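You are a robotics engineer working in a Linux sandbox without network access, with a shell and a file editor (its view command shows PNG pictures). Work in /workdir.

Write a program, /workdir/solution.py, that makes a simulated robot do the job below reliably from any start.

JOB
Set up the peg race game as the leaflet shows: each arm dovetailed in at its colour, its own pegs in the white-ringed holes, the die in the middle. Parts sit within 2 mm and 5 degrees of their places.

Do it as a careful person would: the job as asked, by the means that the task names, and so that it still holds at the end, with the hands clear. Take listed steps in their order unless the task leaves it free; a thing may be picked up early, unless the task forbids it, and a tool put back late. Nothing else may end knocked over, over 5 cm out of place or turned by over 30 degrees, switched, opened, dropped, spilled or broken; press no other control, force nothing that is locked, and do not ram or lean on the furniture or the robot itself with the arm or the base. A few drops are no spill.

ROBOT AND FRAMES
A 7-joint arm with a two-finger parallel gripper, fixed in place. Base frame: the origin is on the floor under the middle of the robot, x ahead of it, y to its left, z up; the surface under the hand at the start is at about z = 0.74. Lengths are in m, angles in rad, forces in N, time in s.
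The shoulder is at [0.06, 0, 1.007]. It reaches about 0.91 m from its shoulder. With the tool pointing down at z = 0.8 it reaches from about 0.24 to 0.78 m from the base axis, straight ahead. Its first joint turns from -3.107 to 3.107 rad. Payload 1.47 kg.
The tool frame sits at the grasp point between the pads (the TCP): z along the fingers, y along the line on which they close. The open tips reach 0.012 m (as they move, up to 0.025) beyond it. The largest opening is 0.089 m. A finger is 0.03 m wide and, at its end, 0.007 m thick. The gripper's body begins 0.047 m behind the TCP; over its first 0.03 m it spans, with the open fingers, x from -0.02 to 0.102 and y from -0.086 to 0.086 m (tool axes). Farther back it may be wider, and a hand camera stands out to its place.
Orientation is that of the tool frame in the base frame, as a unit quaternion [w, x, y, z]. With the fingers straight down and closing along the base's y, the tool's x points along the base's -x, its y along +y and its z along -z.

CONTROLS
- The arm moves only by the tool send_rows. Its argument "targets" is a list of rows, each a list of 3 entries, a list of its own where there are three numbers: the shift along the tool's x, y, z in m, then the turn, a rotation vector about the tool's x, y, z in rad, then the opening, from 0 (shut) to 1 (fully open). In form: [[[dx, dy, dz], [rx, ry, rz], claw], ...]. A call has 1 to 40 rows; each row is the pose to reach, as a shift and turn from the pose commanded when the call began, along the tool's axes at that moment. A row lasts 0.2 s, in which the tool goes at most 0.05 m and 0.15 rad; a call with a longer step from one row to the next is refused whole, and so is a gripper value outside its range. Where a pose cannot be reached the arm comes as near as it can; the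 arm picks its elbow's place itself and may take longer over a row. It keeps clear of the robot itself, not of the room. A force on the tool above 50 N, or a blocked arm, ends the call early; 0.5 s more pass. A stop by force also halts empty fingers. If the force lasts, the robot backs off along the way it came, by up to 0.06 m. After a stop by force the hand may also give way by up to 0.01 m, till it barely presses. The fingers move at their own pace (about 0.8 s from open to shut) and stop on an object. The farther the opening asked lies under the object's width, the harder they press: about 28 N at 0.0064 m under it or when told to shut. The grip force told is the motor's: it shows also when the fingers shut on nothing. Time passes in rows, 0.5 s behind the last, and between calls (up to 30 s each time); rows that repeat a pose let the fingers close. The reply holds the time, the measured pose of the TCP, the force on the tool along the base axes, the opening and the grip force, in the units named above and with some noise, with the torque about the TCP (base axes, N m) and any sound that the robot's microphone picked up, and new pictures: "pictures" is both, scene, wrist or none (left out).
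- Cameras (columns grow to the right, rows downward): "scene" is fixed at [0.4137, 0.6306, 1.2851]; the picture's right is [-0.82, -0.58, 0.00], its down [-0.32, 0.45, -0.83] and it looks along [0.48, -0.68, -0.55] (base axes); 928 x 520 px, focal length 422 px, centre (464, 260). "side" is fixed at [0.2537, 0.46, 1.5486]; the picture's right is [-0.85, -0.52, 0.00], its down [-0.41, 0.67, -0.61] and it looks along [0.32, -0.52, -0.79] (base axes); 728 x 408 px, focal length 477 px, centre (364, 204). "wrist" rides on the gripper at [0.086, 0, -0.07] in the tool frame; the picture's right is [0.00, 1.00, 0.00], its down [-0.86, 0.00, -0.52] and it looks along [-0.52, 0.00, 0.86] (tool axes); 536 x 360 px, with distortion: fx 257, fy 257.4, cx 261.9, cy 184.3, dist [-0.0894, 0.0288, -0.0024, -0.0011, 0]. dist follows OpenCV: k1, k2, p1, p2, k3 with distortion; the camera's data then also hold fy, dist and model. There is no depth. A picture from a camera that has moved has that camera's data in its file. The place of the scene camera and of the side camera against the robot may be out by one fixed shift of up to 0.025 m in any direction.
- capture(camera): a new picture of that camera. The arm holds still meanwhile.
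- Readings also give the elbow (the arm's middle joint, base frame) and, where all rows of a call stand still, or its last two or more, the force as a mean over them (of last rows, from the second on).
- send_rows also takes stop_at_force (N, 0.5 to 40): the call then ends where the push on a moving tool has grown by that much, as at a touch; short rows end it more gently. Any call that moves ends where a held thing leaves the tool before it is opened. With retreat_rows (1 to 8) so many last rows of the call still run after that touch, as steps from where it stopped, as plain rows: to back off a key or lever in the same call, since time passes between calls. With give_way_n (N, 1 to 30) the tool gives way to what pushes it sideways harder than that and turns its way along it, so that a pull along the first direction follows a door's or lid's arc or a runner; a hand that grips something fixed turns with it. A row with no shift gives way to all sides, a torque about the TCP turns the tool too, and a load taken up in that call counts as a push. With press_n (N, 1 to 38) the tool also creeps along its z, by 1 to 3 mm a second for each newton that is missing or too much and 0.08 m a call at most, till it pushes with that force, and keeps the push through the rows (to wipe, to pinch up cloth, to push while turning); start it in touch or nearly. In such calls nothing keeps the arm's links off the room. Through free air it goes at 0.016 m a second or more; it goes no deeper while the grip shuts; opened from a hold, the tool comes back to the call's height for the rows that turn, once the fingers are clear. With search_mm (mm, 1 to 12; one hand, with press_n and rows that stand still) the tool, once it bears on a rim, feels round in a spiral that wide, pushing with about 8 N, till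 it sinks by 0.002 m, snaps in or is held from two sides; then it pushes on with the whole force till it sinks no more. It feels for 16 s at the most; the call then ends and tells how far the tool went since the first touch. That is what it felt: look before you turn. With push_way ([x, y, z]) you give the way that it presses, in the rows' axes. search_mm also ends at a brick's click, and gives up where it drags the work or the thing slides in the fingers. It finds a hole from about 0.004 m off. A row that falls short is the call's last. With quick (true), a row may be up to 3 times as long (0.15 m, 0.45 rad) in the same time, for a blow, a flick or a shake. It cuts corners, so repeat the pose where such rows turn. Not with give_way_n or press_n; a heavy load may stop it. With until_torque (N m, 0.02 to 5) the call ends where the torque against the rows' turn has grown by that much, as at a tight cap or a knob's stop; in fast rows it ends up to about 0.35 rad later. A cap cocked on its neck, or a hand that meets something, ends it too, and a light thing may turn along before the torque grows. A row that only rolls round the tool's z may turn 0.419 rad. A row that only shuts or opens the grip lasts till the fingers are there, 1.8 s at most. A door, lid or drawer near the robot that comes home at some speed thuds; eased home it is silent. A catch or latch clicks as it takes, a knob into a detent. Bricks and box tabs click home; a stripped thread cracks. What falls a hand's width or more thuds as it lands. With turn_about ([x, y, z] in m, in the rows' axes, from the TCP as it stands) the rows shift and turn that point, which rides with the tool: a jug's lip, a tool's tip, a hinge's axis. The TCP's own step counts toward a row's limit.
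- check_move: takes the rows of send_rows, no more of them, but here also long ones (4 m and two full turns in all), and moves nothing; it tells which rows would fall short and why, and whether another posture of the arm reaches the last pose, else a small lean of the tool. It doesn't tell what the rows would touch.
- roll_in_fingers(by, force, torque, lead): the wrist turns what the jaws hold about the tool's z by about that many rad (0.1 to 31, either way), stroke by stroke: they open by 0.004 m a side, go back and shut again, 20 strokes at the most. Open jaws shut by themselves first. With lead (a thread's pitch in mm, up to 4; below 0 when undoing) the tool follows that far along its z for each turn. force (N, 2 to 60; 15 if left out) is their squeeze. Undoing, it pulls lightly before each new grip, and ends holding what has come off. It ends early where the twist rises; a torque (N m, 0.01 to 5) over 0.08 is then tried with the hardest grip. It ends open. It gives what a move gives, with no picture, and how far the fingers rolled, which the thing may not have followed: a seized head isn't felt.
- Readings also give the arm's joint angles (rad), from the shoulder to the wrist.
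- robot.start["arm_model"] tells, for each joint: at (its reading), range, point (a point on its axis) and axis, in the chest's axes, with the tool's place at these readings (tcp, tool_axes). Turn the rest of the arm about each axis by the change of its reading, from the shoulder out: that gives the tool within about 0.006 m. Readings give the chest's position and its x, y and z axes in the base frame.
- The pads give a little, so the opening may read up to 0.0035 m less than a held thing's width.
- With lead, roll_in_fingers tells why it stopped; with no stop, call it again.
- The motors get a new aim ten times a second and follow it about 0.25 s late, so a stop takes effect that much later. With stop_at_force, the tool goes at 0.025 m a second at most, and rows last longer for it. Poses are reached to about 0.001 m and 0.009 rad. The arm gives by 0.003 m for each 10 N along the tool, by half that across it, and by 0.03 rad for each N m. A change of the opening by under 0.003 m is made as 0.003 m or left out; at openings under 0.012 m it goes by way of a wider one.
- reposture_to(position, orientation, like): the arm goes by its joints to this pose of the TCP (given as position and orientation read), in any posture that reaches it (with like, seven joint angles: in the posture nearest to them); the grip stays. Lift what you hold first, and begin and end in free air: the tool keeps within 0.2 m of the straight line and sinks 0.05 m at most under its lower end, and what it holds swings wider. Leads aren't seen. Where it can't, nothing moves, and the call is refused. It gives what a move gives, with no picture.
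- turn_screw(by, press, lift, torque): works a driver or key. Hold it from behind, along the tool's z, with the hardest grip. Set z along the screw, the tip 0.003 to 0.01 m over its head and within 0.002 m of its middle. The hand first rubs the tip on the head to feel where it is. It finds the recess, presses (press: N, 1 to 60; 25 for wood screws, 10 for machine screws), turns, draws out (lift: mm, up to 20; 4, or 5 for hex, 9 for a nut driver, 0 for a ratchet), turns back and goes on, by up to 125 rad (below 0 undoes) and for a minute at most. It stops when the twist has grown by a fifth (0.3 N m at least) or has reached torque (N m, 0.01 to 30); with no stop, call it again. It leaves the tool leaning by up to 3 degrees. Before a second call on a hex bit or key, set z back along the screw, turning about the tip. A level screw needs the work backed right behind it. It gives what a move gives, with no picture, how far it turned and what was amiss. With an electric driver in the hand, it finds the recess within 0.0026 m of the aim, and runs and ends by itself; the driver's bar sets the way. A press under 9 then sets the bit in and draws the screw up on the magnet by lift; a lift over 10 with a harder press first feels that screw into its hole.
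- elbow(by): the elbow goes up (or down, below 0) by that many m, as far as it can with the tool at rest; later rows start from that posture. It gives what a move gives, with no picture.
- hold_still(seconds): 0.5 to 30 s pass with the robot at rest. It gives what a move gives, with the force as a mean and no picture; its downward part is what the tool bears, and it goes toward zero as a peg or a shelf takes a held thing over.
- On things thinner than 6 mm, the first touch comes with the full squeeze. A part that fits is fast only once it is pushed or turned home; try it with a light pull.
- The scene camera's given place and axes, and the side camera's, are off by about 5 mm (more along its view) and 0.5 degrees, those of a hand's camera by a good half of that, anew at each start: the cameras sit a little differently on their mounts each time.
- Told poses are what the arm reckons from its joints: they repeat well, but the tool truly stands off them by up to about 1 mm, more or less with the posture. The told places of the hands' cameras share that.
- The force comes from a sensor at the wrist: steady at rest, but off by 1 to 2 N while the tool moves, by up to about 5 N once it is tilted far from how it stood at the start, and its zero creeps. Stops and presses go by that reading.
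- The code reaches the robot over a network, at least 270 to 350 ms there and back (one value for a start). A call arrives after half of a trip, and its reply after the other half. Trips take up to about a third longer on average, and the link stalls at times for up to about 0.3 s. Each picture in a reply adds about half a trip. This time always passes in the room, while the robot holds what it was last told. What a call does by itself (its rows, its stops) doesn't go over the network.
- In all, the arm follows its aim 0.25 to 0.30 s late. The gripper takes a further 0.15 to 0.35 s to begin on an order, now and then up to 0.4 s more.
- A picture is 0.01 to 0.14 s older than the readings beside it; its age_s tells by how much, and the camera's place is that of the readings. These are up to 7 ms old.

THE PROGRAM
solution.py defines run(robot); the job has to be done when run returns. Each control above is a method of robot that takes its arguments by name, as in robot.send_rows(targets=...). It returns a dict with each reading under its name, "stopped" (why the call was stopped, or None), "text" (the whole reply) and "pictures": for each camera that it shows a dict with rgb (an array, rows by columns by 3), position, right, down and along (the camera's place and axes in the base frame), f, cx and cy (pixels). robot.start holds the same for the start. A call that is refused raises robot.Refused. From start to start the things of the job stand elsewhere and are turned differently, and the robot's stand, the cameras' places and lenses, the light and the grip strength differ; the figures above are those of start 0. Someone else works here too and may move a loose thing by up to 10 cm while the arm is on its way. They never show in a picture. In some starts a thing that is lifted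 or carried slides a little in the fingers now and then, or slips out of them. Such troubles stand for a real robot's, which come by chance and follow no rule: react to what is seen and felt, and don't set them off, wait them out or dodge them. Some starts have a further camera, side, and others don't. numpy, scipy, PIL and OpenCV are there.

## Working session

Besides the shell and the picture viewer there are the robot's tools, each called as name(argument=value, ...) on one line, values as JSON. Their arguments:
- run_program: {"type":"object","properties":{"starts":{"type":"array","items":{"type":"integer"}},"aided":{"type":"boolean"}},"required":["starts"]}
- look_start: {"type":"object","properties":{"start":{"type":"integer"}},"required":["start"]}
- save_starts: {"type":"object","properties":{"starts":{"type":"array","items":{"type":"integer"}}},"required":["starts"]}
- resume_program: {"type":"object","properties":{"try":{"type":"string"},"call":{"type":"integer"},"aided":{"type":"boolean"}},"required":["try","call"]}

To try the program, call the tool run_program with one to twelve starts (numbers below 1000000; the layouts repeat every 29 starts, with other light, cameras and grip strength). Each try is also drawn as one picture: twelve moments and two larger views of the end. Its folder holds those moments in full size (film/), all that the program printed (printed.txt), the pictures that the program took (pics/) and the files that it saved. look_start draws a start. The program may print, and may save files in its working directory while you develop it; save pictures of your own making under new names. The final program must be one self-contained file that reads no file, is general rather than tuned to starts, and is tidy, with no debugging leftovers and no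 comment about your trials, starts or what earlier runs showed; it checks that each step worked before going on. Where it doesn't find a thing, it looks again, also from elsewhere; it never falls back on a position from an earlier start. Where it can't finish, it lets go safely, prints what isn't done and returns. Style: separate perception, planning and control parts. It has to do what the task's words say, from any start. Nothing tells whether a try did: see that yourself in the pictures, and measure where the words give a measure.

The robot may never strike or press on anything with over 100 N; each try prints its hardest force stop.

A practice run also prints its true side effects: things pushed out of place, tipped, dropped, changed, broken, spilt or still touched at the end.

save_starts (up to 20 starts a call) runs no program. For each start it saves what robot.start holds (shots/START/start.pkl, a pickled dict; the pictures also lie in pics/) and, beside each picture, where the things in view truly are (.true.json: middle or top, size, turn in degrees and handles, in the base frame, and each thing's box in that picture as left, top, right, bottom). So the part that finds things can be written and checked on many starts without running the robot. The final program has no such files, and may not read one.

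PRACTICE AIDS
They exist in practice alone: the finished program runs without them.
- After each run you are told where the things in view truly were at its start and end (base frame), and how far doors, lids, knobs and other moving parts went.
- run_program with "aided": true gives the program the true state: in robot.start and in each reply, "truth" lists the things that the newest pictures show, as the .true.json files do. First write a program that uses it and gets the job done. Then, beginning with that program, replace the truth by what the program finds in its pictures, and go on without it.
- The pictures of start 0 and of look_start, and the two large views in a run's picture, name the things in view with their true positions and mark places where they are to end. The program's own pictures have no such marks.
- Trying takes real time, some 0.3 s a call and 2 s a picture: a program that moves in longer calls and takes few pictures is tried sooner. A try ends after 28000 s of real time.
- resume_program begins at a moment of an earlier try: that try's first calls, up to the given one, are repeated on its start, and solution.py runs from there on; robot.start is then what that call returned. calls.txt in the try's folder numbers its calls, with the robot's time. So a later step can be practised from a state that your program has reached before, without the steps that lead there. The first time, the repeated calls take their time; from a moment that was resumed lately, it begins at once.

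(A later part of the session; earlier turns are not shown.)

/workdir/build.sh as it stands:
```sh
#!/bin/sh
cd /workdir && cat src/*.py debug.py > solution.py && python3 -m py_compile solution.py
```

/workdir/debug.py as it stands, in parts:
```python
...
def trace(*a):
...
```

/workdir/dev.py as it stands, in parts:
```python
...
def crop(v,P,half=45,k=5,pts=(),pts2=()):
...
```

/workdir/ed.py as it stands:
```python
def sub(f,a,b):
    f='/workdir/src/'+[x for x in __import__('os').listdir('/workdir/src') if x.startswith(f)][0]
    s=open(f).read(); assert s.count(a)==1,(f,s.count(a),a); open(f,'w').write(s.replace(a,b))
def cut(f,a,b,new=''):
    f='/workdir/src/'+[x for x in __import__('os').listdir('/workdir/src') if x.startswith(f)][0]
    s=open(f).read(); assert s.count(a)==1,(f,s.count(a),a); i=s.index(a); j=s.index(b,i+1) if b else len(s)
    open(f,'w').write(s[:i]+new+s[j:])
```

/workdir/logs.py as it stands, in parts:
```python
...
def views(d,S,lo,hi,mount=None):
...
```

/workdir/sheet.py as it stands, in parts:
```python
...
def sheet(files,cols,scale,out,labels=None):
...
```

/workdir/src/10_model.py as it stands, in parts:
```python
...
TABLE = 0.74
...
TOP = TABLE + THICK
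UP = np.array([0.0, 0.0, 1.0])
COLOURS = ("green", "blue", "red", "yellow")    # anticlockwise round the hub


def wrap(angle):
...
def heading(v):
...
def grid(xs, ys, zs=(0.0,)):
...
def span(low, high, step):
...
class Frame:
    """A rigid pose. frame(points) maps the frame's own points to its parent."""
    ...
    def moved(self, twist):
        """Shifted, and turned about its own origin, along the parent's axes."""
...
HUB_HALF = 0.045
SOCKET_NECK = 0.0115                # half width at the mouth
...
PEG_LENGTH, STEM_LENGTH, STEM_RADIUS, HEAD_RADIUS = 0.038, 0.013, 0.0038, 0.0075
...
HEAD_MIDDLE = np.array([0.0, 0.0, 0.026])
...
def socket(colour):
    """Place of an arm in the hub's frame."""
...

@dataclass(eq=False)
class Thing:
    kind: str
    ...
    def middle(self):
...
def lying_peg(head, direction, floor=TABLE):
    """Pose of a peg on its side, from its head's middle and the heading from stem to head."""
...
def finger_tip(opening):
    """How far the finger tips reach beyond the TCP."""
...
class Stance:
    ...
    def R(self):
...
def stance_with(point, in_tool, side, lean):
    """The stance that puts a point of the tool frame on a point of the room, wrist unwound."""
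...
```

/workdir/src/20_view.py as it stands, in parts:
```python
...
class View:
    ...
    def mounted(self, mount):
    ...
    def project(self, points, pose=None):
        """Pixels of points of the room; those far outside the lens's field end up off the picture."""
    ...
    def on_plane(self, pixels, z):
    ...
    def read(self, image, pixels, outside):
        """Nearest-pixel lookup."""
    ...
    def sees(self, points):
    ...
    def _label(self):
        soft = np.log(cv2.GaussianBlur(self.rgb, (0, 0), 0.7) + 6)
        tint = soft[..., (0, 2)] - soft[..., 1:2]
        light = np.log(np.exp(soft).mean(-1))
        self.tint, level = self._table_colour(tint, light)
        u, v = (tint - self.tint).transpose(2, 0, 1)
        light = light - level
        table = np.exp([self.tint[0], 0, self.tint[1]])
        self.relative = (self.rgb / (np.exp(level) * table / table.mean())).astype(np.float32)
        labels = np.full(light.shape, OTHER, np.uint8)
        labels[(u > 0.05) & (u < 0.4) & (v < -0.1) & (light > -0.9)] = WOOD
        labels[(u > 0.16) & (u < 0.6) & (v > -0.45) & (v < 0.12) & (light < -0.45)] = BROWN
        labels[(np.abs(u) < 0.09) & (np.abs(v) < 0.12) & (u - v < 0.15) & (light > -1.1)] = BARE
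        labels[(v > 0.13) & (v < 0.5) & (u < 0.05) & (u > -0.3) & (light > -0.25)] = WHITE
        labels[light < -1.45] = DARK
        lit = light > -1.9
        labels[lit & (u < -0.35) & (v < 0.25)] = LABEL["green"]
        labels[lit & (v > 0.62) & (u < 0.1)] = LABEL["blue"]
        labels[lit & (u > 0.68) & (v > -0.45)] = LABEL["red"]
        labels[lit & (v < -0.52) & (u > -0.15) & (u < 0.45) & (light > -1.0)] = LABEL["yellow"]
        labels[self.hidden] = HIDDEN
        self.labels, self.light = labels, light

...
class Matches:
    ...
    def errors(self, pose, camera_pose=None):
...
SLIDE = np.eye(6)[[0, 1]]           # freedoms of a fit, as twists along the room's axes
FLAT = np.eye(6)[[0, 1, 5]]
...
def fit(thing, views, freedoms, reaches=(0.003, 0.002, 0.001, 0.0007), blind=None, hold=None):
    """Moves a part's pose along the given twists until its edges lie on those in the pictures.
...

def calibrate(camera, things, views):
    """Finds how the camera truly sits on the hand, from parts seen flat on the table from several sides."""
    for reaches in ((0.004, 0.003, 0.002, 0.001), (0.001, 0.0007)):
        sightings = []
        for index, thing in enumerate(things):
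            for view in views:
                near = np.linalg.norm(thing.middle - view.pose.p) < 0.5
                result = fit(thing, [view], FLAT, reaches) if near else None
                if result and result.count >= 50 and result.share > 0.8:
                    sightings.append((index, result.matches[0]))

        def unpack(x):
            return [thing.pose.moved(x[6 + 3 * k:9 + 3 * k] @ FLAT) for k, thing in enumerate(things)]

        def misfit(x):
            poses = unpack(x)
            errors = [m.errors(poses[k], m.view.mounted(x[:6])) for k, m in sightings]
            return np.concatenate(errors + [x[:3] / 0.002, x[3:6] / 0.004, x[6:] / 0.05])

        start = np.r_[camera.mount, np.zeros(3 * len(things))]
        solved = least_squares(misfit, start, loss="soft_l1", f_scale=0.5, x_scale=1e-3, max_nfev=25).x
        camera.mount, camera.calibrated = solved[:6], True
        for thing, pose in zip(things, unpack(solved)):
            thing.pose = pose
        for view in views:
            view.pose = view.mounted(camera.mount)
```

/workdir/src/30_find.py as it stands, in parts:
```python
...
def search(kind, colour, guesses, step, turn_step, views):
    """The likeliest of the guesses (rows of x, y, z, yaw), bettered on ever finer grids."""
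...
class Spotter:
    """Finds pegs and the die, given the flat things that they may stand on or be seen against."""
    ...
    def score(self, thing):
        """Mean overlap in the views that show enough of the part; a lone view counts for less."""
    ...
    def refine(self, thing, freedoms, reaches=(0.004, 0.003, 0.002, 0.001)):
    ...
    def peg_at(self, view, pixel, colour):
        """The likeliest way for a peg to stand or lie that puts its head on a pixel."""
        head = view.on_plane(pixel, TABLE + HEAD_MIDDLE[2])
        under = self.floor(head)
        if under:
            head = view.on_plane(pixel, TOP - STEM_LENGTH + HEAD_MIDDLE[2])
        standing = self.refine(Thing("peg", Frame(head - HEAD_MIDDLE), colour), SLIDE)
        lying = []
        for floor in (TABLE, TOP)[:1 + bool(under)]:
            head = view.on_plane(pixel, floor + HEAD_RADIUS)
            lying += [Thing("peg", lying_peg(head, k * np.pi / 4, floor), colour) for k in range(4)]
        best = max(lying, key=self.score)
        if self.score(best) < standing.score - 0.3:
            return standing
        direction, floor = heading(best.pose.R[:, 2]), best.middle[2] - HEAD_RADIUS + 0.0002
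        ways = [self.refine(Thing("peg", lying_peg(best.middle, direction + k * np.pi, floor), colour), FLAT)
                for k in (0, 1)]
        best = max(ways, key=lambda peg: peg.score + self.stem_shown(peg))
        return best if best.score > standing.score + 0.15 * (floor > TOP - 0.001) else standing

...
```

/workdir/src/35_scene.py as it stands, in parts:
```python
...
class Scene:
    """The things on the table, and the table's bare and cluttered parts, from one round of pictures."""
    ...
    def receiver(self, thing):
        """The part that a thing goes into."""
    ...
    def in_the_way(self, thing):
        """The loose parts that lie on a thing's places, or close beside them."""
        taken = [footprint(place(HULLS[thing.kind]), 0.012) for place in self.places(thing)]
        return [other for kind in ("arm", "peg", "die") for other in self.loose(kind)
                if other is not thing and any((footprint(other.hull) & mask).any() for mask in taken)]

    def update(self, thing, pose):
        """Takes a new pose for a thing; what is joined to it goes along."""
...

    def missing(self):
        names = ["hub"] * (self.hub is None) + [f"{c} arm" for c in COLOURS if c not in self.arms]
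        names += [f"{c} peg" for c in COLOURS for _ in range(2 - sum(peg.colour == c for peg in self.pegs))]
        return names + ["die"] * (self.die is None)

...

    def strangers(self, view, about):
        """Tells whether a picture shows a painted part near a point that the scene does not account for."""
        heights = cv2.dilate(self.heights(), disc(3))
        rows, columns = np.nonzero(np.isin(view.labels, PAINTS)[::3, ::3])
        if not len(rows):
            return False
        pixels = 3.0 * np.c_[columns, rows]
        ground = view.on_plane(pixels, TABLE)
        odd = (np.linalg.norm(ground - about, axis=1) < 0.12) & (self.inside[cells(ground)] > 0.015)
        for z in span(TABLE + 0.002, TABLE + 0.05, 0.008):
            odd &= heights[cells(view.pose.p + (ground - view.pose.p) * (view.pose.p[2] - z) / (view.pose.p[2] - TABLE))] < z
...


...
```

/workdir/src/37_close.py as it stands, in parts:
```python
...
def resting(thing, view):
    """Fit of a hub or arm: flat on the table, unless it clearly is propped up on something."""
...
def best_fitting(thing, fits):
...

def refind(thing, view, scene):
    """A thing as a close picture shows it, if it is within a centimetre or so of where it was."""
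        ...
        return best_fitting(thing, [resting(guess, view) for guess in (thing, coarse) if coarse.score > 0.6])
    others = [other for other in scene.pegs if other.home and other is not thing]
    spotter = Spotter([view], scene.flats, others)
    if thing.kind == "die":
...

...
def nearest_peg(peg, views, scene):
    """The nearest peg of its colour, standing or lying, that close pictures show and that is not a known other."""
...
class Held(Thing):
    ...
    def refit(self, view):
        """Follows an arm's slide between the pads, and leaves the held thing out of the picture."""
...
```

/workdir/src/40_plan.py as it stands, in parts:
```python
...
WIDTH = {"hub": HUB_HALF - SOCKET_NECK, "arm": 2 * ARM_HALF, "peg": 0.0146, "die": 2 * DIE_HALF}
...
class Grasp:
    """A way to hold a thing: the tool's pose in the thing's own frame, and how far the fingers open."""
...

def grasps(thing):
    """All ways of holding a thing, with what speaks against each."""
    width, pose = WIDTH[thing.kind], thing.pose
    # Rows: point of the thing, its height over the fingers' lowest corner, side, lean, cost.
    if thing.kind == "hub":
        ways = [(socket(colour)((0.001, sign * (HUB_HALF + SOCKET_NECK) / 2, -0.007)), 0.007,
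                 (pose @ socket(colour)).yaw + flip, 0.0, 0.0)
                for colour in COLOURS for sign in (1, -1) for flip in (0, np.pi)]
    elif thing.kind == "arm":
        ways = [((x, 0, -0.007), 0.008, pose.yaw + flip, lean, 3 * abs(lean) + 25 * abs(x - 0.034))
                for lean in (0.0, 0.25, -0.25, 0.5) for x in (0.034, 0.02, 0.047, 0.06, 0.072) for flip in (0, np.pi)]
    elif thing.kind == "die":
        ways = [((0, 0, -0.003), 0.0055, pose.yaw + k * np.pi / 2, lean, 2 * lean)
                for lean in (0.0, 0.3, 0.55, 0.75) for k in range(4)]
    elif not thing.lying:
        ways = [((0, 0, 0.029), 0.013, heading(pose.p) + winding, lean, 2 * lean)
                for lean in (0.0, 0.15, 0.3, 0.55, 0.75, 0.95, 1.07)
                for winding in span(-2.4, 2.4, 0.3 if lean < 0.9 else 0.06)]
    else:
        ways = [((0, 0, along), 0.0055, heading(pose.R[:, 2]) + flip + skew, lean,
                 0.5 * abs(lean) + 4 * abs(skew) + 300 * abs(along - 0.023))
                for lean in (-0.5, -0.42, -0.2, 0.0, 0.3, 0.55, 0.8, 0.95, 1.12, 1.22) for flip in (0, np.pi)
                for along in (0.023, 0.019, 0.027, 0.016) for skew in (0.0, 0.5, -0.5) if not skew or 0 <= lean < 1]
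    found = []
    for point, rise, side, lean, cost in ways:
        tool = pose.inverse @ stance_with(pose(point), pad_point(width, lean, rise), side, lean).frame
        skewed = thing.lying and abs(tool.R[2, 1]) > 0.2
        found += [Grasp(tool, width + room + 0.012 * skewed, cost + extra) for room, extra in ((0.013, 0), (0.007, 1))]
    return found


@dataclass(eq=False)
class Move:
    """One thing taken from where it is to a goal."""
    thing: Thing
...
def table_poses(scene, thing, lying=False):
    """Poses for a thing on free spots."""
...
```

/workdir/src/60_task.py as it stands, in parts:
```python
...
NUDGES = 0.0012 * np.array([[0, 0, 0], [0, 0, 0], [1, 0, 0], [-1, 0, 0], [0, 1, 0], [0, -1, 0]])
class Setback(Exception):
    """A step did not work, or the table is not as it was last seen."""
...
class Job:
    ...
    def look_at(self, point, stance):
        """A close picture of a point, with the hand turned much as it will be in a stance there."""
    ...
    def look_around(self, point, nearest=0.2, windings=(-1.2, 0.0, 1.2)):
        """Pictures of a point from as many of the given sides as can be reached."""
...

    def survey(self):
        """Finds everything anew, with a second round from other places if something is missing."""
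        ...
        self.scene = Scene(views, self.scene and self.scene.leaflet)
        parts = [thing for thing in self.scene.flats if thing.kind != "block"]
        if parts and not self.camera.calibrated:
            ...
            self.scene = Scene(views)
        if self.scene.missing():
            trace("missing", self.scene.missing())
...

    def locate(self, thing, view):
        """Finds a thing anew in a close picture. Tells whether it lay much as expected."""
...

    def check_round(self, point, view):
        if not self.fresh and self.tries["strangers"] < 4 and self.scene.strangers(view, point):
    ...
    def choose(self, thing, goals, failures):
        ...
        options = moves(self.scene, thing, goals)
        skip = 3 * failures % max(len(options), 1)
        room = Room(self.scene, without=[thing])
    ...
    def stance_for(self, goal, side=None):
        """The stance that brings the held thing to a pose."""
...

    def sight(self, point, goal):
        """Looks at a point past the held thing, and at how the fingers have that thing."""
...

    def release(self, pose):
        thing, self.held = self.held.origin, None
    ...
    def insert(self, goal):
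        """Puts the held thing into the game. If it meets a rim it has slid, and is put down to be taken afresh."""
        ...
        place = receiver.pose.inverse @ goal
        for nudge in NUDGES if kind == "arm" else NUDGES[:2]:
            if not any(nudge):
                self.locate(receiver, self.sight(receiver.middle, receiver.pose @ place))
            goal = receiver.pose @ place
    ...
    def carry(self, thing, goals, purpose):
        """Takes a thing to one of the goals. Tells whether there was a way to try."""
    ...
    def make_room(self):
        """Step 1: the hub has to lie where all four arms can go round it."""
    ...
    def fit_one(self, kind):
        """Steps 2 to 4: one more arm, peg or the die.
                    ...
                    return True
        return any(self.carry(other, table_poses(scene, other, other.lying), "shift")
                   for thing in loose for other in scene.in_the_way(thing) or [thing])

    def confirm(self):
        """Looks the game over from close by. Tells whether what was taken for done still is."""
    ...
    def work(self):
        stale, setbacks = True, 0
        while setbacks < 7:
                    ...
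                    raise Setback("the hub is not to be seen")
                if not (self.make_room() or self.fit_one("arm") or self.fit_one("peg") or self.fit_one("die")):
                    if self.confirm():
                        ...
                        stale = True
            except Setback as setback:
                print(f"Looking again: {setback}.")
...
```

```bash
cd /workdir && python3 - <<'E'
from ed import *
sub('20','labels[lit & (v < -0.52) & (u > -0.15)','labels[lit & (v < np.minimum(-0.52, -0.46 - 1.2 * u)) & (u > -0.15)')
E
cat t_scene.py; cat > t_dbg.py <<'E'
from dev import *
from logs import *
vs=views('016_start88',S,0,29,[0.05,1.19,0.09,2.38,-7.58,-3.24]); vs[0].camera.calibrated=True
sc=Scene(vs)
sp=Spotter(vs,sc.flats)
st=Thing('peg',Frame((0.86,0.228,TABLE)),'blue'); st=sp.refine(st,SLIDE)
ly=min(sc.pegs,key=lambda p:np.linalg.norm(p.middle-st.middle))
print(st.score,st.middle,ly.score,ly.middle,ly.lying)
ims=[]
for v in vs:
    if v.sees(st.hull)>0.3:
        print(v.n,np.linalg.norm(v.pose.p-st.middle),v.sees(st.hull),v.sees(ly.hull))
        ims.append(crop(v,st.middle,25,8,v.project(st.hull),v.project(ly.hull)))
sheet(ims,4,1,'v/a.png')
E
python3 t_dbg.py
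```

```text
from t_plan import *
import re
for d in sys.argv[1:]:
    log=open(f'runs/{d}/log.txt').read()
    m=re.search(r'(\d+) mount \[(.*)\]',log); hi=int(m.group(1))
    vs=views(d,S,0,hi,list(map(float,m.group(2).split()))); vs[0].camera.calibrated=True
    sc=Scene(vs); T={}
    for v in vs:
        for t in v.truth or []: T[t['name'],tuple(t['centre'])]=t
    def err(t):
        c=t.pose((0,0,0.019)) if t.kind=='peg' else t.middle
        return min([np.linalg.norm(c[:2]-np.array(k[1][:2])) for k in T if t.kind in k[0] and 'block' not in k[0]]+[9])*1000
    print(d,'die %.2f %.1f'%(sc.die.score,err(sc.die)),'| pegs',' '.join('%.2f/%.0f'%(p.score,err(p)) for p in sorted(sc.pegs,key=lambda p:p.score)[:4]),'| flats',' '.join('%.2f'%t.score for t in sc.flats),'leaf %.2f'%sc.leaflet.score,sc.missing(),flush=True)
0.7093253962342922 [0.858  0.2299 0.766 ] 0.7215447148458671 [0.8736 0.2306 0.7473] True
18 0.43968887816667424 1.0 1.0
```

View /workdir/v/a.png

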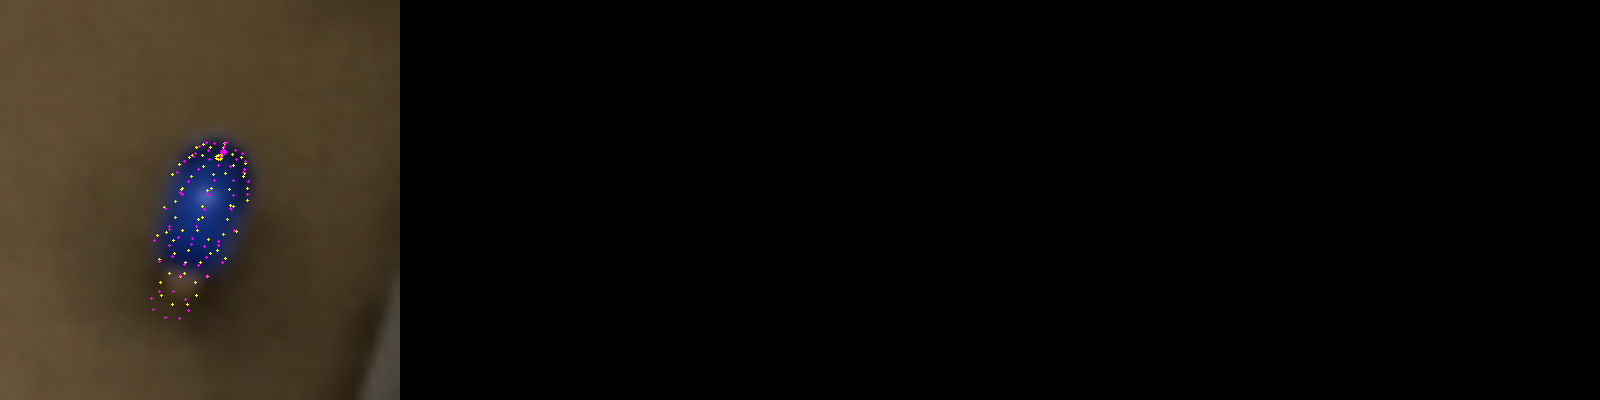

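```bash
cd /workdir && python3 - <<'E'
from ed import *
# calibration moves to the close looks and finds each sighting on its own
cut('20','''

def calibrate(camera, things, views):''',None,'')
cut('37','def refind(thing, view, scene):','    others = [other for other in scene.pegs if other.home','''def starting_poses(thing, view):
    """A hub or arm as it is known, and as a picture's colours place it within a centimetre or so."""
    steps = span(-0.012, 0.012, 0.004)
    guesses = np.insert(grid(steps, steps, span(-0.16, 0.16, 0.08)), 2, 0, 1) + (*thing.pose.p, thing.pose.yaw)
    coarse = search(thing.kind, thing.colour, guesses, 0.004, 0.08, [view])
    return [thing, coarse] if coarse.score > 0.6 else []


def calibrate(camera, things, views):
    """Finds how the camera truly sits on the hand, from parts seen flat on the table from several sides.

    Returns the views that bear the result out.
    """
    sightings = []
    for index, thing in enumerate(things):
        for view in views:
            if np.linalg.norm(thing.middle - view.pose.p) < 0.5:
                fits = [fit(guess, [view], FLAT) for guess in starting_poses(thing, view)]
                best = max(fits, key=lambda result: result.count, default=None)
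                if best and best.count >= 50 and best.share > 0.8:
                    sightings.append((index, best.matches[0]))

    def unpack(x):
        return [thing.pose.moved(x[6 + 3 * k:9 + 3 * k] @ FLAT) for k, thing in enumerate(things)]

    def misfits(x):
        poses = unpack(x)
        return [m.errors(poses[k], m.view.mounted(x[:6])) for k, m in sightings]

    solved = least_squares(lambda x: np.concatenate(misfits(x) + [x[:3] / 0.002, x[3:6] / 0.004, x[6:] / 0.05]),
                           np.r_[camera.mount, np.zeros(3 * len(things))],
                           loss="soft_l1", f_scale=0.5, x_scale=1e-3, max_nfev=60).x
    camera.mount = solved[:6]
    for view in views:
        view.pose = view.mounted(camera.mount)
    return {m.view for (_, m), errors in zip(sightings, misfits(solved)) if np.median(np.abs(errors)) < 0.7}


def refind(thing, view, scene):
    """A thing as a close picture shows it, if it is within a centimetre or so of where it was."""
    if thing.kind in ("hub", "arm"):
        return best_fitting(thing, [resting(guess, view) for guess in starting_poses(thing, view)])
''')
cut('60','''        parts = [thing for thing in self.scene.flats if thing.kind != "block"]''','''        if self.scene.missing():''','''        if not self.camera.calibrated:
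            self.calibrate(views)
            self.scene = Scene(views)
''')
sub('60','''    def survey(self):''','''    def calibrate(self, views):
        """Adds close pictures of a part from three sides, and of another if these do not agree."""
        parts = [thing for thing in self.scene.flats if thing.kind != "block"]
        for part in sorted(parts, key=lambda thing: abs(np.hypot(*thing.middle[:2]) - 0.52))[:3]:
            close = self.look_around(part.middle, 0.14, (1.9, 0.0, -1.9))
            views += close
            self.camera.calibrated = len(calibrate(self.camera, parts, views) & set(close)) == 3
            trace("mount", self.camera.mount * 1000, len(views), self.camera.calibrated)
            if self.camera.calibrated:
                return

    def survey(self):''')
# standing wins near ties; a peg on the table cannot lie inside a flat part
cut('30','        lying = []\n','        best = max(lying, key=self.score)','''        head = view.on_plane(pixel, TABLE + HEAD_RADIUS)
        floor = TOP if under and self.floor(head) else TABLE
        head = view.on_plane(pixel, floor + HEAD_RADIUS)
        lying = [Thing("peg", lying_peg(head, k * np.pi / 4, floor), colour) for k in range(4)]
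''')
sub('30','''        direction, floor = heading(best.pose.R[:, 2]), best.middle[2] - HEAD_RADIUS + 0.0002
''','''        direction = heading(best.pose.R[:, 2])
''')
sub('30','return best if best.score > standing.score + 0.15 * (floor > TOP - 0.001) else standing','return best if best.score > standing.score + (0.15 if floor == TOP else 0.04) else standing')
E
sed -n '/def peg_at/,/def pegs/p' src/30_find.py; cat > t_cal.py <<'E'
from dev import *
from logs import *
import re,sys,time
for d in sys.argv[1:]:
    m=re.search(r'(\d+) mount \[(.*)\]',open(f'runs/{d}/log.txt').read()); hi=int(m.group(1))
    vs=views(d,S,0,hi); sc=Scene(vs[:-3]); parts=[sc.hub]+list(sc.arms.values())
    t0=time.time(); ok=calibrate(vs[0].camera,parts,vs); print(d,len(ok&set(vs[-3:])),len(ok),'%.1fs'%(time.time()-t0),(vs[0].camera.mount*1000).round(2),(vs[0].camera.mount*1000-np.array(m.group(2).split(),float)).round(2),flush=True)
E
python3 t_cal.py $(ls runs | grep -E "^01[456]")
```

```text
    def peg_at(self, view, pixel, colour):
        """The likeliest way for a peg to stand or lie that puts its head on a pixel."""
        head = view.on_plane(pixel, TABLE + HEAD_MIDDLE[2])
        under = self.floor(head)
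        if under:
            head = view.on_plane(pixel, TOP - STEM_LENGTH + HEAD_MIDDLE[2])
        standing = self.refine(Thing("peg", Frame(head - HEAD_MIDDLE), colour), SLIDE)
        head = view.on_plane(pixel, TABLE + HEAD_RADIUS)
        floor = TOP if under and self.floor(head) else TABLE
        head = view.on_plane(pixel, floor + HEAD_RADIUS)
        lying = [Thing("peg", lying_peg(head, k * np.pi / 4, floor), colour) for k in range(4)]
        best = max(lying, key=self.score)
        if self.score(best) < standing.score - 0.3:
            return standing
        direction = heading(best.pose.R[:, 2])
        ways = [self.refine(Thing("peg", lying_peg(best.middle, direction + k * np.pi, floor), colour), FLAT)
                for k in (0, 1)]
        best = max(ways, key=lambda peg: peg.score + self.stem_shown(peg))
        return best if best.score > standing.score + (0.15 if floor == TOP else 0.04) else standing

    def pegs(self, colour):
014_start0 3 13 1.2s [-0.92 -0.48  2.83 -6.69 -1.08  0.89] [-0.01 -0.02 -0.05 -0.32  0.05  0.08]
014_start34 3 15 1.0s [-1.43 -0.74 -1.64 -0.55  7.67  4.84] [ 0.    0.    0.01 -0.   -0.    0.02]
014_start37 1 13 1.1s [-3.01 -3.22  3.26 -1.17  0.24 -1.26] [-0.14 -0.17 -0.06 -0.31  0.05 -0.1 ]
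014_start41 0 10 0.9s [ 1.33 -0.13 -7.67  2.4   3.06 -0.51] [ 0.42  0.25 -0.24  2.69 -0.52  0.6 ]
015_start59 3 14 1.0s [ 2.25  2.23  2.03  0.83  0.54 -4.1 ] [ 0.    0.01 -0.    0.04  0.01  0.03]
015_start60 3 13 1.1s [-0.64 -2.18  0.89  1.65 -0.08  2.96] [ 0.03  0.04 -0.05  0.16 -0.09 -0.07]
015_start61 1 11 1.1s [ 2.65  0.88 -3.68 -2.16  2.2   0.52] [-0.13  0.39  0.13  0.62  0.05 -0.24]
015_start62 2 13 1.1s [ 0.79 -2.17  2.55  2.51  0.48 -2.37] [-0.04  0.1  -0.06  0.29 -0.16  0.03]
015_start63 0 10 1.1s [ 2.72 -2.01  5.59 -4.87 -6.28 -0.87] [ 0.67  0.03 -0.06  0.53 -1.35 -0.27]
015_start64 0 11 1.1s [-2.9   0.09 -4.36  3.6   2.74 -2.16] [-0.14  0.34 -0.31  2.17 -0.22 -0.49]
015_start65 2 12 1.0s [-0.4   0.96  4.12 -4.76  1.4  -3.06] [ 0.01  0.17  0.03  0.46 -0.14 -0.1 ]
015_start67 3 13 1.0s [-1.1  -0.27  0.42  2.89 -0.1  -2.68] [ 0.   -0.01  0.01 -0.    0.02 -0.04]
015_start68 3 14 1.2s [-0.22  1.39 -4.21  3.29 -1.6   3.17] [ 0.1  -0.02 -0.08 -0.28 -0.58 -0.37]
015_start69 3 13 1.0s [-0.04 -0.02  0.4  -1.25  1.39  1.22] [ 0.01  0.01 -0.01  0.03 -0.02 -0.01]
015_start71 3 14 1.0s [-1.3  -0.26  0.74  4.05  3.88  0.71] [-0.04 -0.07  0.   -0.28  0.18  0.03]
015_start72 3 14 1.2s [ 1.51 -1.93 -1.    3.58  4.29 -1.23] [ 0.02  0.09 -0.14  0.47  0.05  0.03]
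016_start73 3 14 1.1s [-0.48 -2.5  -1.68  2.47  2.86 -1.6 ] [ 0.   -0.01 -0.01 -0.07 -0.   -0.01]
016_start74 0 10 0.9s [-2.02  2.08 -2.84 -3.75  1.31  0.39] [-1.25  0.76  0.31  0.27  0.24 -2.  ]
016_start75 3 15 1.2s [-1.56 -1.79 -0.52  0.4  -8.04 -0.97] [-0.05  0.2  -0.17  1.09 -0.17 -0.21]
016_start76 1 14 1.1s [-0.1   1.76  3.69 -1.36  2.52 -1.71] [ 0.13  0.07 -0.14  0.77 -0.25  0.06]
016_start77 3 13 1.0s [ 2.5   1.42  2.53 -4.47  2.24  0.48] [ 2.61  0.06  0.26 -0.85 -1.28  2.99]
016_start78 3 13 1.1s [ 3.01  1.41 -1.61  0.67  0.58  0.82] [ 0.   -0.01  0.   -0.01  0.01 -0.  ]
016_start79 0 10 1.0s [ 3.14 -0.29 -5.87  5.31 -3.43  1.76] [ 0.68  0.27 -0.33  1.98 -0.52  0.55]
016_start80 2 13 1.1s [ 0.89 -4.15  2.    1.72 -1.01 -3.06] [ 0.09  0.19  0.03  0.13 -0.29 -0.18]
016_start81 1 12 1.4s [-1.8  -0.59 -4.09 -3.04 -1.65  0.45] [-0.15  0.13 -0.1   0.66  0.23 -0.04]
016_start82 3 12 1.1s [-0.19  0.27  2.28  5.94 -0.3   0.38] [-0.04  0.09  0.04  0.53  0.16  0.  ]
016_start83 3 13 1.3s [-0.89  1.17  2.23 -2.03  2.57 -4.42] [ 0.01  0.02  0.    0.08 -0.03  0.04]
016_start88 3 15 1.1s [ 0.06  1.19  0.08  2.39 -7.59 -3.24] [ 0.01  0.   -0.01  0.01 -0.01 -0.  ]
```

```bash
cd /workdir && python3 - <<'E'
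from ed import *
cut('37','def calibrate(camera, things, views):','def refind(','''def sightings(things, views):
    """Index and edge matches of each hub or arm in each picture that shows it well."""
    for index, thing in enumerate(things):
        for view in views:
            if np.linalg.norm(thing.middle - view.pose.p) < 0.5:
                fits = [fit(guess, [view], FLAT) for guess in starting_poses(thing, view)]
                best = max(fits, key=lambda result: result.count, default=None)
                if best and best.count >= 50 and best.share > 0.6:
                    yield index, best.matches[0]


def calibrate(camera, things, views):
    """Finds how the camera truly sits on the hand, from parts seen flat on the table from several sides.

    Returns the views that bear the result out.
    """
    def poses(x):
        return [thing.pose.moved(x[6 + 3 * k:9 + 3 * k] @ FLAT) for k, thing in enumerate(things)]

    def misfits(x):
        placed = poses(x)
        return [m.errors(placed[k], m.view.mounted(x[:6])) for k, m in seen]

    for _ in range(3):
        seen = list(sightings(things, views))
        solved = least_squares(lambda x: np.concatenate(misfits(x) + [x[:3] / 0.002, x[3:6] / 0.004, x[6:] / 0.05]),
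                               np.r_[camera.mount, np.zeros(3 * len(things))],
                               loss="soft_l1", f_scale=0.5, x_scale=1e-3, max_nfev=25).x
        agreeing = {m.view for (_, m), errors in zip(seen, misfits(solved)) if np.median(np.abs(errors)) < 0.7}
        camera.mount = solved[:6]
        for thing, pose in zip(things, poses(solved)):
            thing.pose = pose
        for view in views:
            view.pose = view.mounted(camera.mount)
    return agreeing


''')
E
python3 t_cal.py $(ls runs | grep -E "^01[456]")
```

```text
014_start0 3 13 3.3s [-0.85 -0.44  2.87 -6.22 -1.4   0.56] [ 0.06  0.02 -0.01  0.15 -0.27 -0.25]
014_start34 3 15 2.8s [-1.43 -0.74 -1.65 -0.55  7.67  4.84] [ 0.    0.    0.   -0.   -0.    0.02]
014_start37 3 15 3.3s [-2.86 -3.08  3.31 -0.94  0.15 -1.04] [ 0.01 -0.03 -0.01 -0.08 -0.04  0.12]
014_start41 3 13 2.8s [ 0.92 -0.47 -7.43 -0.45  3.64 -1.03] [ 0.01 -0.09 -0.   -0.16  0.06  0.08]
015_start59 3 14 2.8s [ 2.25  2.23  2.03  0.81  0.53 -4.1 ] [0.   0.01 0.   0.02 0.   0.03]
015_start60 3 13 2.9s [-0.64 -2.18  0.89  1.65 -0.08  2.96] [ 0.03  0.04 -0.05  0.16 -0.09 -0.07]
015_start61 3 13 3.0s [ 2.78  0.49 -3.82 -2.78  2.17  0.77] [ 0.    0.   -0.01 -0.    0.02  0.01]
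015_start62 3 15 3.0s [ 0.82 -2.29  2.6   2.16  0.64 -2.29] [-0.01 -0.02 -0.01 -0.06  0.    0.11]
015_start63 3 13 2.7s [ 2.04 -2.04  5.66 -5.4  -4.9  -0.56] [-0.01 -0.    0.01  0.    0.03  0.04]
015_start64 3 14 2.9s [-2.77 -0.25 -4.04  1.44  2.96 -1.65] [-0.01 -0.    0.01  0.01  0.    0.02]
015_start65 3 13 2.6s [-0.41  0.79  4.1  -5.22  1.54 -2.95] [ 0.   -0.    0.01 -0.   -0.    0.01]
015_start67 3 13 2.6s [-1.09 -0.23  0.4   3.08 -0.09 -2.62] [ 0.01  0.03 -0.01  0.19  0.03  0.02]
015_start68 3 14 2.9s [-0.31  1.42 -4.12  3.63 -1.08  3.56] [ 0.01  0.01  0.01  0.06 -0.06  0.02]
015_start69 3 13 2.5s [-0.05 -0.03  0.4  -1.29  1.4   1.22] [ 0.    0.   -0.01 -0.01 -0.01 -0.01]
015_start71 3 14 2.6s [-1.3  -0.26  0.74  4.05  3.88  0.71] [-0.04 -0.07  0.   -0.28  0.18  0.03]
015_start72 3 14 3.0s [ 1.52 -1.94 -0.91  3.48  4.11 -1.33] [ 0.03  0.08 -0.05  0.37 -0.13 -0.07]
016_start73 3 13 2.7s [-0.48 -2.5  -1.68  2.47  2.85 -1.59] [ 0.   -0.01 -0.01 -0.07 -0.01  0.  ]
016_start74 3 13 2.7s [-0.78  1.33 -3.15 -3.97  1.09  2.41] [-0.01  0.01 -0.    0.05  0.02  0.02]
016_start75 3 14 3.0s [-1.51 -1.99 -0.35 -0.7  -7.89 -0.76] [ 0.   -0.    0.   -0.01 -0.02  0.  ]
016_start76 3 16 3.2s [-0.24  1.68  3.83 -2.21  2.81 -1.74] [-0.01 -0.01  0.   -0.08  0.04  0.03]
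016_start77 3 13 2.6s [ 2.47  1.54  2.5  -3.73  2.49  0.73] [ 2.58  0.18  0.23 -0.11 -1.03  3.24]
016_start78 3 13 2.9s [ 3.01  1.41 -1.61  0.67  0.58  0.82] [ 0.   -0.01  0.   -0.01  0.01 -0.  ]
016_start79 3 13 2.7s [ 2.47 -0.56 -5.55  3.37 -2.94  1.24] [ 0.01  0.   -0.01  0.04 -0.03  0.03]
016_start80 3 13 2.7s [ 0.81 -4.34  1.97  1.57 -0.73 -2.89] [ 0.01 -0.   -0.   -0.02 -0.01 -0.01]
016_start81 3 14 2.9s [-1.65 -0.71 -3.99 -3.66 -1.89  0.48] [ 0.    0.01 -0.    0.04 -0.01 -0.01]
016_start82 3 13 2.7s [-0.15  0.18  2.24  5.44 -0.46  0.39] [ 0.    0.   -0.    0.03  0.    0.01]
016_start83 3 13 2.9s [-0.89  1.17  2.24 -2.04  2.57 -4.42] [ 0.01  0.02  0.01  0.07 -0.03  0.04]
016_start88 3 15 2.7s [ 0.06  1.19  0.09  2.4  -7.58 -3.23] [ 0.01  0.   -0.    0.02 -0.    0.01]
```

```bash
cd /workdir && python3 - <<'E'
from ed import *
cut('30','        under = self.floor(head)\n','        ways = [self.refine(','''        if self.floor(head):
            head = view.on_plane(pixel, TOP - STEM_LENGTH + HEAD_MIDDLE[2])
        standing = self.refine(Thing("peg", Frame(head - HEAD_MIDDLE), colour), SLIDE)
        heads = {floor: view.on_plane(pixel, floor + HEAD_RADIUS) for floor in (TABLE, TOP)}
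        lying = [(Thing("peg", lying_peg(head, k * np.pi / 4, floor), colour), floor)
                 for floor, head in heads.items() if bool(self.floor(head)) == (floor == TOP) for k in range(4)]
        best, floor = max(lying, key=lambda pair: self.score(pair[0]), default=(None, None))
        if best is None or self.score(best) < standing.score - 0.3:
            return standing
        direction = heading(best.pose.R[:, 2])
''')
cut('40','def grasps(thing):','@dataclass(eq=False)\nclass Move','''def grasps(thing):
    """All ways of holding a thing, with what speaks against each."""
    width, pose = WIDTH[thing.kind], thing.pose
    pad = partial(pad_point, width)
    # Rows: point of the thing, the point between the pads that goes on it, side, lean, cost.
    if thing.kind == "hub":
        ways = [(socket(colour)((0.001, sign * (HUB_HALF + SOCKET_NECK) / 2, -0.007)), pad(0.0, 0.007),
                 (pose @ socket(colour)).yaw + flip, 0.0, 0.0)
                for colour in COLOURS for sign in (1, -1) for flip in (0, np.pi)]
    elif thing.kind == "arm":
        ways = [((x, 0, -0.007), pad(lean, 0.008), pose.yaw + flip, lean, 3 * abs(lean) + 25 * abs(x - 0.034))
                for lean in (0.0, 0.25, -0.25, 0.5) for x in (0.034, 0.02, 0.047, 0.06, 0.072) for flip in (0, np.pi)]
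    elif thing.kind == "die":
        ways = [((0, 0, -0.003), pad(lean, 0.0055), pose.yaw + k * np.pi / 2, lean, 2 * lean)
                for lean in (0.0, 0.3, 0.55, 0.75) for k in range(4)]
    elif not thing.lying:
        ways = [((0, 0, 0.029), pad(lean, 0.013), heading(pose.p) + winding, lean, 2 * lean)
                for lean in (0.0, 0.15, 0.3, 0.55, 0.75, 0.95) for winding in span(-2.4, 2.4, 0.3)]
        ways += [((0, 0, 0.028), (0.007, 0, finger_tip(width) - 0.005), heading(pose.p) + winding, lean, 3 + lean)
                 for lean in (1.05, 1.2) for winding in span(-1.5, 1.5, 0.025)]
    else:
        ways = [((0, 0, along), pad(lean, 0.0055), heading(pose.R[:, 2]) + flip + skew, lean,
                 0.5 * abs(lean) + 4 * abs(skew) + 300 * abs(along - 0.023))
                for lean in (-0.5, -0.42, -0.2, 0.0, 0.3, 0.55, 0.8, 0.95, 1.12, 1.22) for flip in (0, np.pi)
                for along in (0.023, 0.019, 0.027, 0.016) for skew in (0.0, 0.5, -0.5) if not skew or 0 <= lean < 1]
    found = []
    for point, in_tool, side, lean, cost in ways:
        tool = pose.inverse @ stance_with(pose(point), in_tool, side, lean).frame
        skewed = thing.lying and abs(tool.R[2, 1]) > 0.2
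        found += [Grasp(tool, width + room + 0.012 * skewed, cost + extra) for room, extra in ((0.013, 0), (0.007, 1))]
    return found


''')
# receiver hidden by the held thing
cut('60','    def sight(self, point, goal):','    def release(','''    def sight(self, point, goal, aside=0.0):
        """Looks at a point past the held thing, and at how the fingers have that thing."""
        stance = self.stance_for(goal)
        view = self.look_at(point + aside * stance.R[:, 1], stance)
        self.held.refit(view)
        return view

    def take_aim(self, receiver, goal):
        """Finds anew the part that the held thing goes into; from beside it, if the held thing hides it."""
        for aside in (0.0, 0.08, -0.08):
            view = self.sight(receiver.middle, goal, aside)
            if refind(receiver, view, self.scene):
                break
        self.locate(receiver, view)

''')
sub('60','''        for nudge in NUDGES if kind == "arm" else NUDGES[:2]:
            if not any(nudge):
                self.locate(receiver, self.sight(receiver.middle, receiver.pose @ place))''','''        for nudge in NUDGES if kind == "arm" or self.tries[self.held.name, "fit"] > 2 else NUDGES[:2]:
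            if not any(nudge):
                self.take_aim(receiver, receiver.pose @ place)''')
sub('60','skip = 3 * failures % max(len(options), 1)','skip = 3 * max(0, failures - 1) % max(len(options), 1)')
cut('60','    def locate(self, thing, view):','    def check_round(','''    def inspect(self, peg):
        """Looks at a peg from all round, to tell anew how it stands or lies. Tells whether it was seen."""
        self.tries[peg, "inspect"] += 1
        found = nearest_peg(peg, self.look_around(peg.middle), self.scene)
        trace("inspect", found and (found.lying, found.middle, found.score))
        if found:
            peg.pose = found.pose
        return found is not None

    def locate(self, thing, view):
        """Finds a thing anew in a close picture. Tells whether it lay much as expected."""
        found = refind(thing, view, self.scene)
        trace("locate", thing.name, found and (found.middle - thing.middle) * 1000, found and found.score)
        if found:
            self.scene.update(thing, found.pose)
        elif not (thing.kind == "peg" and self.inspect(thing)):
            raise Setback(f"the {thing.name} is not where it was")
        self.check_round(thing.middle, view)
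        return found is not None

''')
sub('60','''        return any(self.carry(other, table_poses(scene, other, other.lying), "shift")
                   for thing in loose for other in scene.in_the_way(thing) or [thing])
''','''        return (any(self.carry(other, table_poses(scene, other, other.lying), "shift")
                    for thing in loose for other in scene.in_the_way(thing) or [thing])
                or any(self.inspect(thing) for thing in loose if kind == "peg" and not self.tries[thing, "inspect"]))

    def advance(self, in_order):
        """Does the next thing that the leaflet asks for. Tells whether there was one that could be done."""
        if self.make_room():
            return True
        for kind in STEPS:
            if self.fit_one(kind):
                return True
            if in_order and self.scene.undone([kind]):
                break
        return False
''')
cut('60','                if not (self.make_room() or','            except Setback as setback:','''                if not self.advance(in_order=rounds < 2) and self.confirm():
                    if not self.scene.undone() or rounds == 2:
                        return
                    stale, rounds = True, rounds + 1
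''')
sub('60','stale, setbacks = True, 0','stale, setbacks, rounds = True, 0, 0')
cut('35','    def missing(self):','    def strangers(','''    def missing(self, kinds=("hub", *STEPS)):
        wanted = [("hub", None), ("die", None)] + [(kind, c) for kind in ("arm", "peg", "peg") for c in COLOURS]
        absent = Counter(wanted) - Counter((thing.kind, thing.colour) for thing in self.things)
        return [Thing(kind, None, colour).name for kind, colour in absent.elements() if kind in kinds]

    def loose(self, *kinds):
        return [thing for thing in self.things if thing.kind in kinds and not thing.home]

    def undone(self, kinds=STEPS):
        return ([f"{name} not found" for name in self.missing(["hub", *kinds])]
                + [f"{thing.name} not in its place" for thing in self.loose(*kinds)])

''')
sub('35','''        return [other for kind in ("arm", "peg", "die") for other in self.loose(kind)
''','''        return [other for other in self.loose(*STEPS)
''')
sub('10','''COLOURS = ("green", "blue", "red", "yellow")    # anticlockwise round the hub
''','''COLOURS = ("green", "blue", "red", "yellow")    # anticlockwise round the hub
STEPS = ("arm", "peg", "die")       # what goes into the game, in the leaflet's order
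''')
E
grep -n 'tries\["rounds"\]' src/*.py; ./build.sh; python3 t_far.py 016_start73 015_start59 | awk 'NR<14 || /start/'; python3 t_scene.py $(ls runs | grep -E "^01[456]")
```

```text
016_start73 [0.8599 0.2528 0.766 ] [0.1209 0.2464 0.026 ]
015_start59 [0.8579 0.2284 0.766 ] [0.0987 0.2515 0.026 ]
w -0.87 l 1.05 op 0.028 cost 7.30 reach 0.645 clear 0.0191 facing reach 0.628 True True True
w -0.87 l 1.05 op 0.022 cost 7.10 reach 0.645 clear 0.0191 facing reach 0.628 True True True
w -0.84 l 1.05 op 0.028 cost 7.20 reach 0.640 clear 0.0172 facing reach 0.623 True True True
w -0.84 l 1.05 op 0.022 cost 8.20 reach 0.640 clear 0.0172 facing reach 0.623 True True True
w -0.82 l 1.05 op 0.028 cost 7.13 reach 0.638 clear 0.0153 facing reach 0.618 True True True
w -0.82 l 1.05 op 0.022 cost 8.13 reach 0.638 clear 0.0153 facing reach 0.618 True True True
w -0.79 l 1.05 op 0.028 cost 7.05 reach 0.635 clear 0.0135 facing reach 0.613 True True True
w -0.79 l 1.05 op 0.022 cost 8.05 reach 0.635 clear 0.0135 facing reach 0.613 True True True
w -0.77 l 1.05 op 0.028 cost 6.98 reach 0.631 clear 0.0116 facing reach 0.609 True True True
w -0.77 l 1.05 op 0.022 cost 7.98 reach 0.631 clear 0.0116 facing reach 0.609 True True True
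w -0.74 l 1.05 op 0.028 cost 6.90 reach 0.628 clear 0.0098 facing reach 0.605 True True True
014_start0 die 0.79 0.6 | pegs 0.67/1 0.68/1 0.70/2 0.70/1 | flats 1.00 0.98 0.96 0.93 0.94 0.93 0.84 0.83 leaf 0.93 []
014_start34 die 0.82 0.4 | pegs 0.60/2 0.64/1 0.73/1 0.77/1 | flats 1.00 0.98 0.99 0.95 0.99 0.92 0.89 leaf 0.92 []
014_start37 die 0.76 1.1 | pegs 0.63/1 0.63/0 0.73/1 0.74/1 | flats 1.00 1.00 1.00 0.97 0.95 0.90 0.88 leaf 0.96 []
014_start41 die 0.76 2.1 | pegs 0.66/1 0.74/1 0.77/1 0.78/1 | flats 1.00 0.97 0.98 0.93 0.89 0.93 0.92 0.76 leaf 0.95 []
015_start59 die 0.87 0.6 | pegs 0.71/0 0.73/2 0.74/2 0.77/1 | flats 1.00 0.97 0.97 0.92 0.97 0.91 0.89 leaf 0.94 []
015_start60 die 0.77 0.9 | pegs 0.71/0 0.72/0 0.73/1 0.73/1 | flats 1.00 0.98 0.95 0.95 0.96 0.90 0.89 leaf 0.95 []
015_start61 die 0.78 0.4 | pegs 0.71/1 0.72/0 0.72/0 0.73/0 | flats 1.00 0.99 0.97 0.96 0.97 0.90 0.86 leaf 0.96 []
015_start62 die 0.70 0.9 | pegs 0.68/1 0.68/1 0.74/0 0.78/1 | flats 1.00 0.97 0.98 0.91 0.93 0.93 0.93 leaf 0.95 []
015_start63 die 0.78 0.3 | pegs 0.67/2 0.67/1 0.67/0 0.69/1 | flats 1.00 0.98 0.97 0.96 1.00 0.93 0.90 leaf 0.95 []
015_start64 die 0.86 0.3 | pegs 0.69/0 0.72/1 0.75/1 0.78/1 | flats 1.00 1.00 0.98 0.95 0.98 0.93 0.92 leaf 0.96 []
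015_start65 die 0.83 0.6 | pegs 0.74/0 0.75/0 0.77/1 0.77/1 | flats 1.00 0.97 0.97 0.98 0.96 0.88 0.87 leaf 0.96 []
015_start67 die 0.73 0.9 | pegs 0.71/0 0.75/1 0.78/1 0.79/0 | flats 1.00 0.98 0.95 0.96 0.93 0.91 0.91 leaf 0.94 []
015_start68 die 0.77 1.2 | pegs 0.69/2 0.77/1 0.77/2 0.78/2 | flats 1.00 0.98 0.97 0.97 0.93 0.91 0.87 leaf 0.94 []
015_start69 die 0.80 0.3 | pegs 0.69/0 0.73/1 0.74/0 0.75/0 | flats 1.00 0.99 0.98 0.97 0.93 0.94 0.94 leaf 0.96 []
015_start71 die 0.71 1.2 | pegs 0.69/1 0.70/2 0.74/2 0.74/2 | flats 1.00 0.98 0.95 0.96 0.91 0.92 0.90 leaf 0.95 []
015_start72 die 0.85 1.9 | pegs 0.69/1 0.70/2 0.70/1 0.71/0 | flats 1.00 0.97 0.97 0.96 0.95 0.91 0.85 leaf 0.96 []
016_start73 die 0.82 0.7 | pegs 0.71/1 0.73/0 0.74/1 0.74/1 | flats 1.00 0.96 0.96 0.95 0.97 0.92 0.92 leaf 0.95 []
016_start74 die 0.75 0.3 | pegs 0.69/1 0.74/0 0.75/0 0.76/0 | flats 1.00 0.95 0.97 0.97 0.96 0.92 0.91 leaf 0.95 []
016_start75 die 0.83 0.9 | pegs 0.65/1 0.69/1 0.72/1 0.73/1 | flats 1.00 0.96 0.97 0.97 0.96 0.92 0.91 0.76 leaf 0.95 []
016_start76 die 0.69 1.2 | pegs 0.69/1 0.70/1 0.71/1 0.72/0 | flats 1.00 0.99 0.96 0.88 0.97 0.92 0.90 0.75 leaf 0.95 []
016_start77 die 0.81 3.4 | pegs 0.60/5 0.66/3 0.74/3 0.76/3 | flats 1.00 0.97 0.95 0.95 0.94 0.92 0.91 leaf 0.97 []
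016_start78 die 0.73 0.5 | pegs 0.70/1 0.73/0 0.73/0 0.76/0 | flats 1.00 0.96 0.98 0.97 0.97 0.93 0.93 leaf 0.96 []
016_start79 die 0.72 0.3 | pegs 0.65/1 0.71/1 0.73/1 0.73/0 | flats 1.00 0.98 0.97 0.97 0.89 0.94 0.91 leaf 0.95 []
016_start80 die 0.80 0.3 | pegs 0.70/1 0.72/1 0.74/0 0.74/1 | flats 1.00 0.97 0.98 0.95 0.95 0.94 0.92 0.80 leaf 0.97 []
016_start81 die 0.85 0.2 | pegs 0.71/1 0.75/1 0.75/1 0.76/2 | flats 1.00 0.97 0.97 0.88 0.98 0.90 0.87 leaf 0.94 []
016_start82 die 0.77 0.7 | pegs 0.66/1 0.70/1 0.70/1 0.71/1 | flats 1.00 0.98 0.96 0.96 0.96 0.96 0.84 leaf 0.94 []
016_start83 die 0.78 0.9 | pegs 0.73/2 0.73/0 0.75/2 0.75/1 | flats 1.00 0.99 0.98 0.90 0.95 0.88 0.86 leaf 0.94 []
016_start88 die 0.86 1.6 | pegs 0.70/1 0.71/3 0.71/4 0.77/1 | flats 1.00 0.97 0.97 0.89 0.98 0.91 0.88 leaf 0.96 []
```

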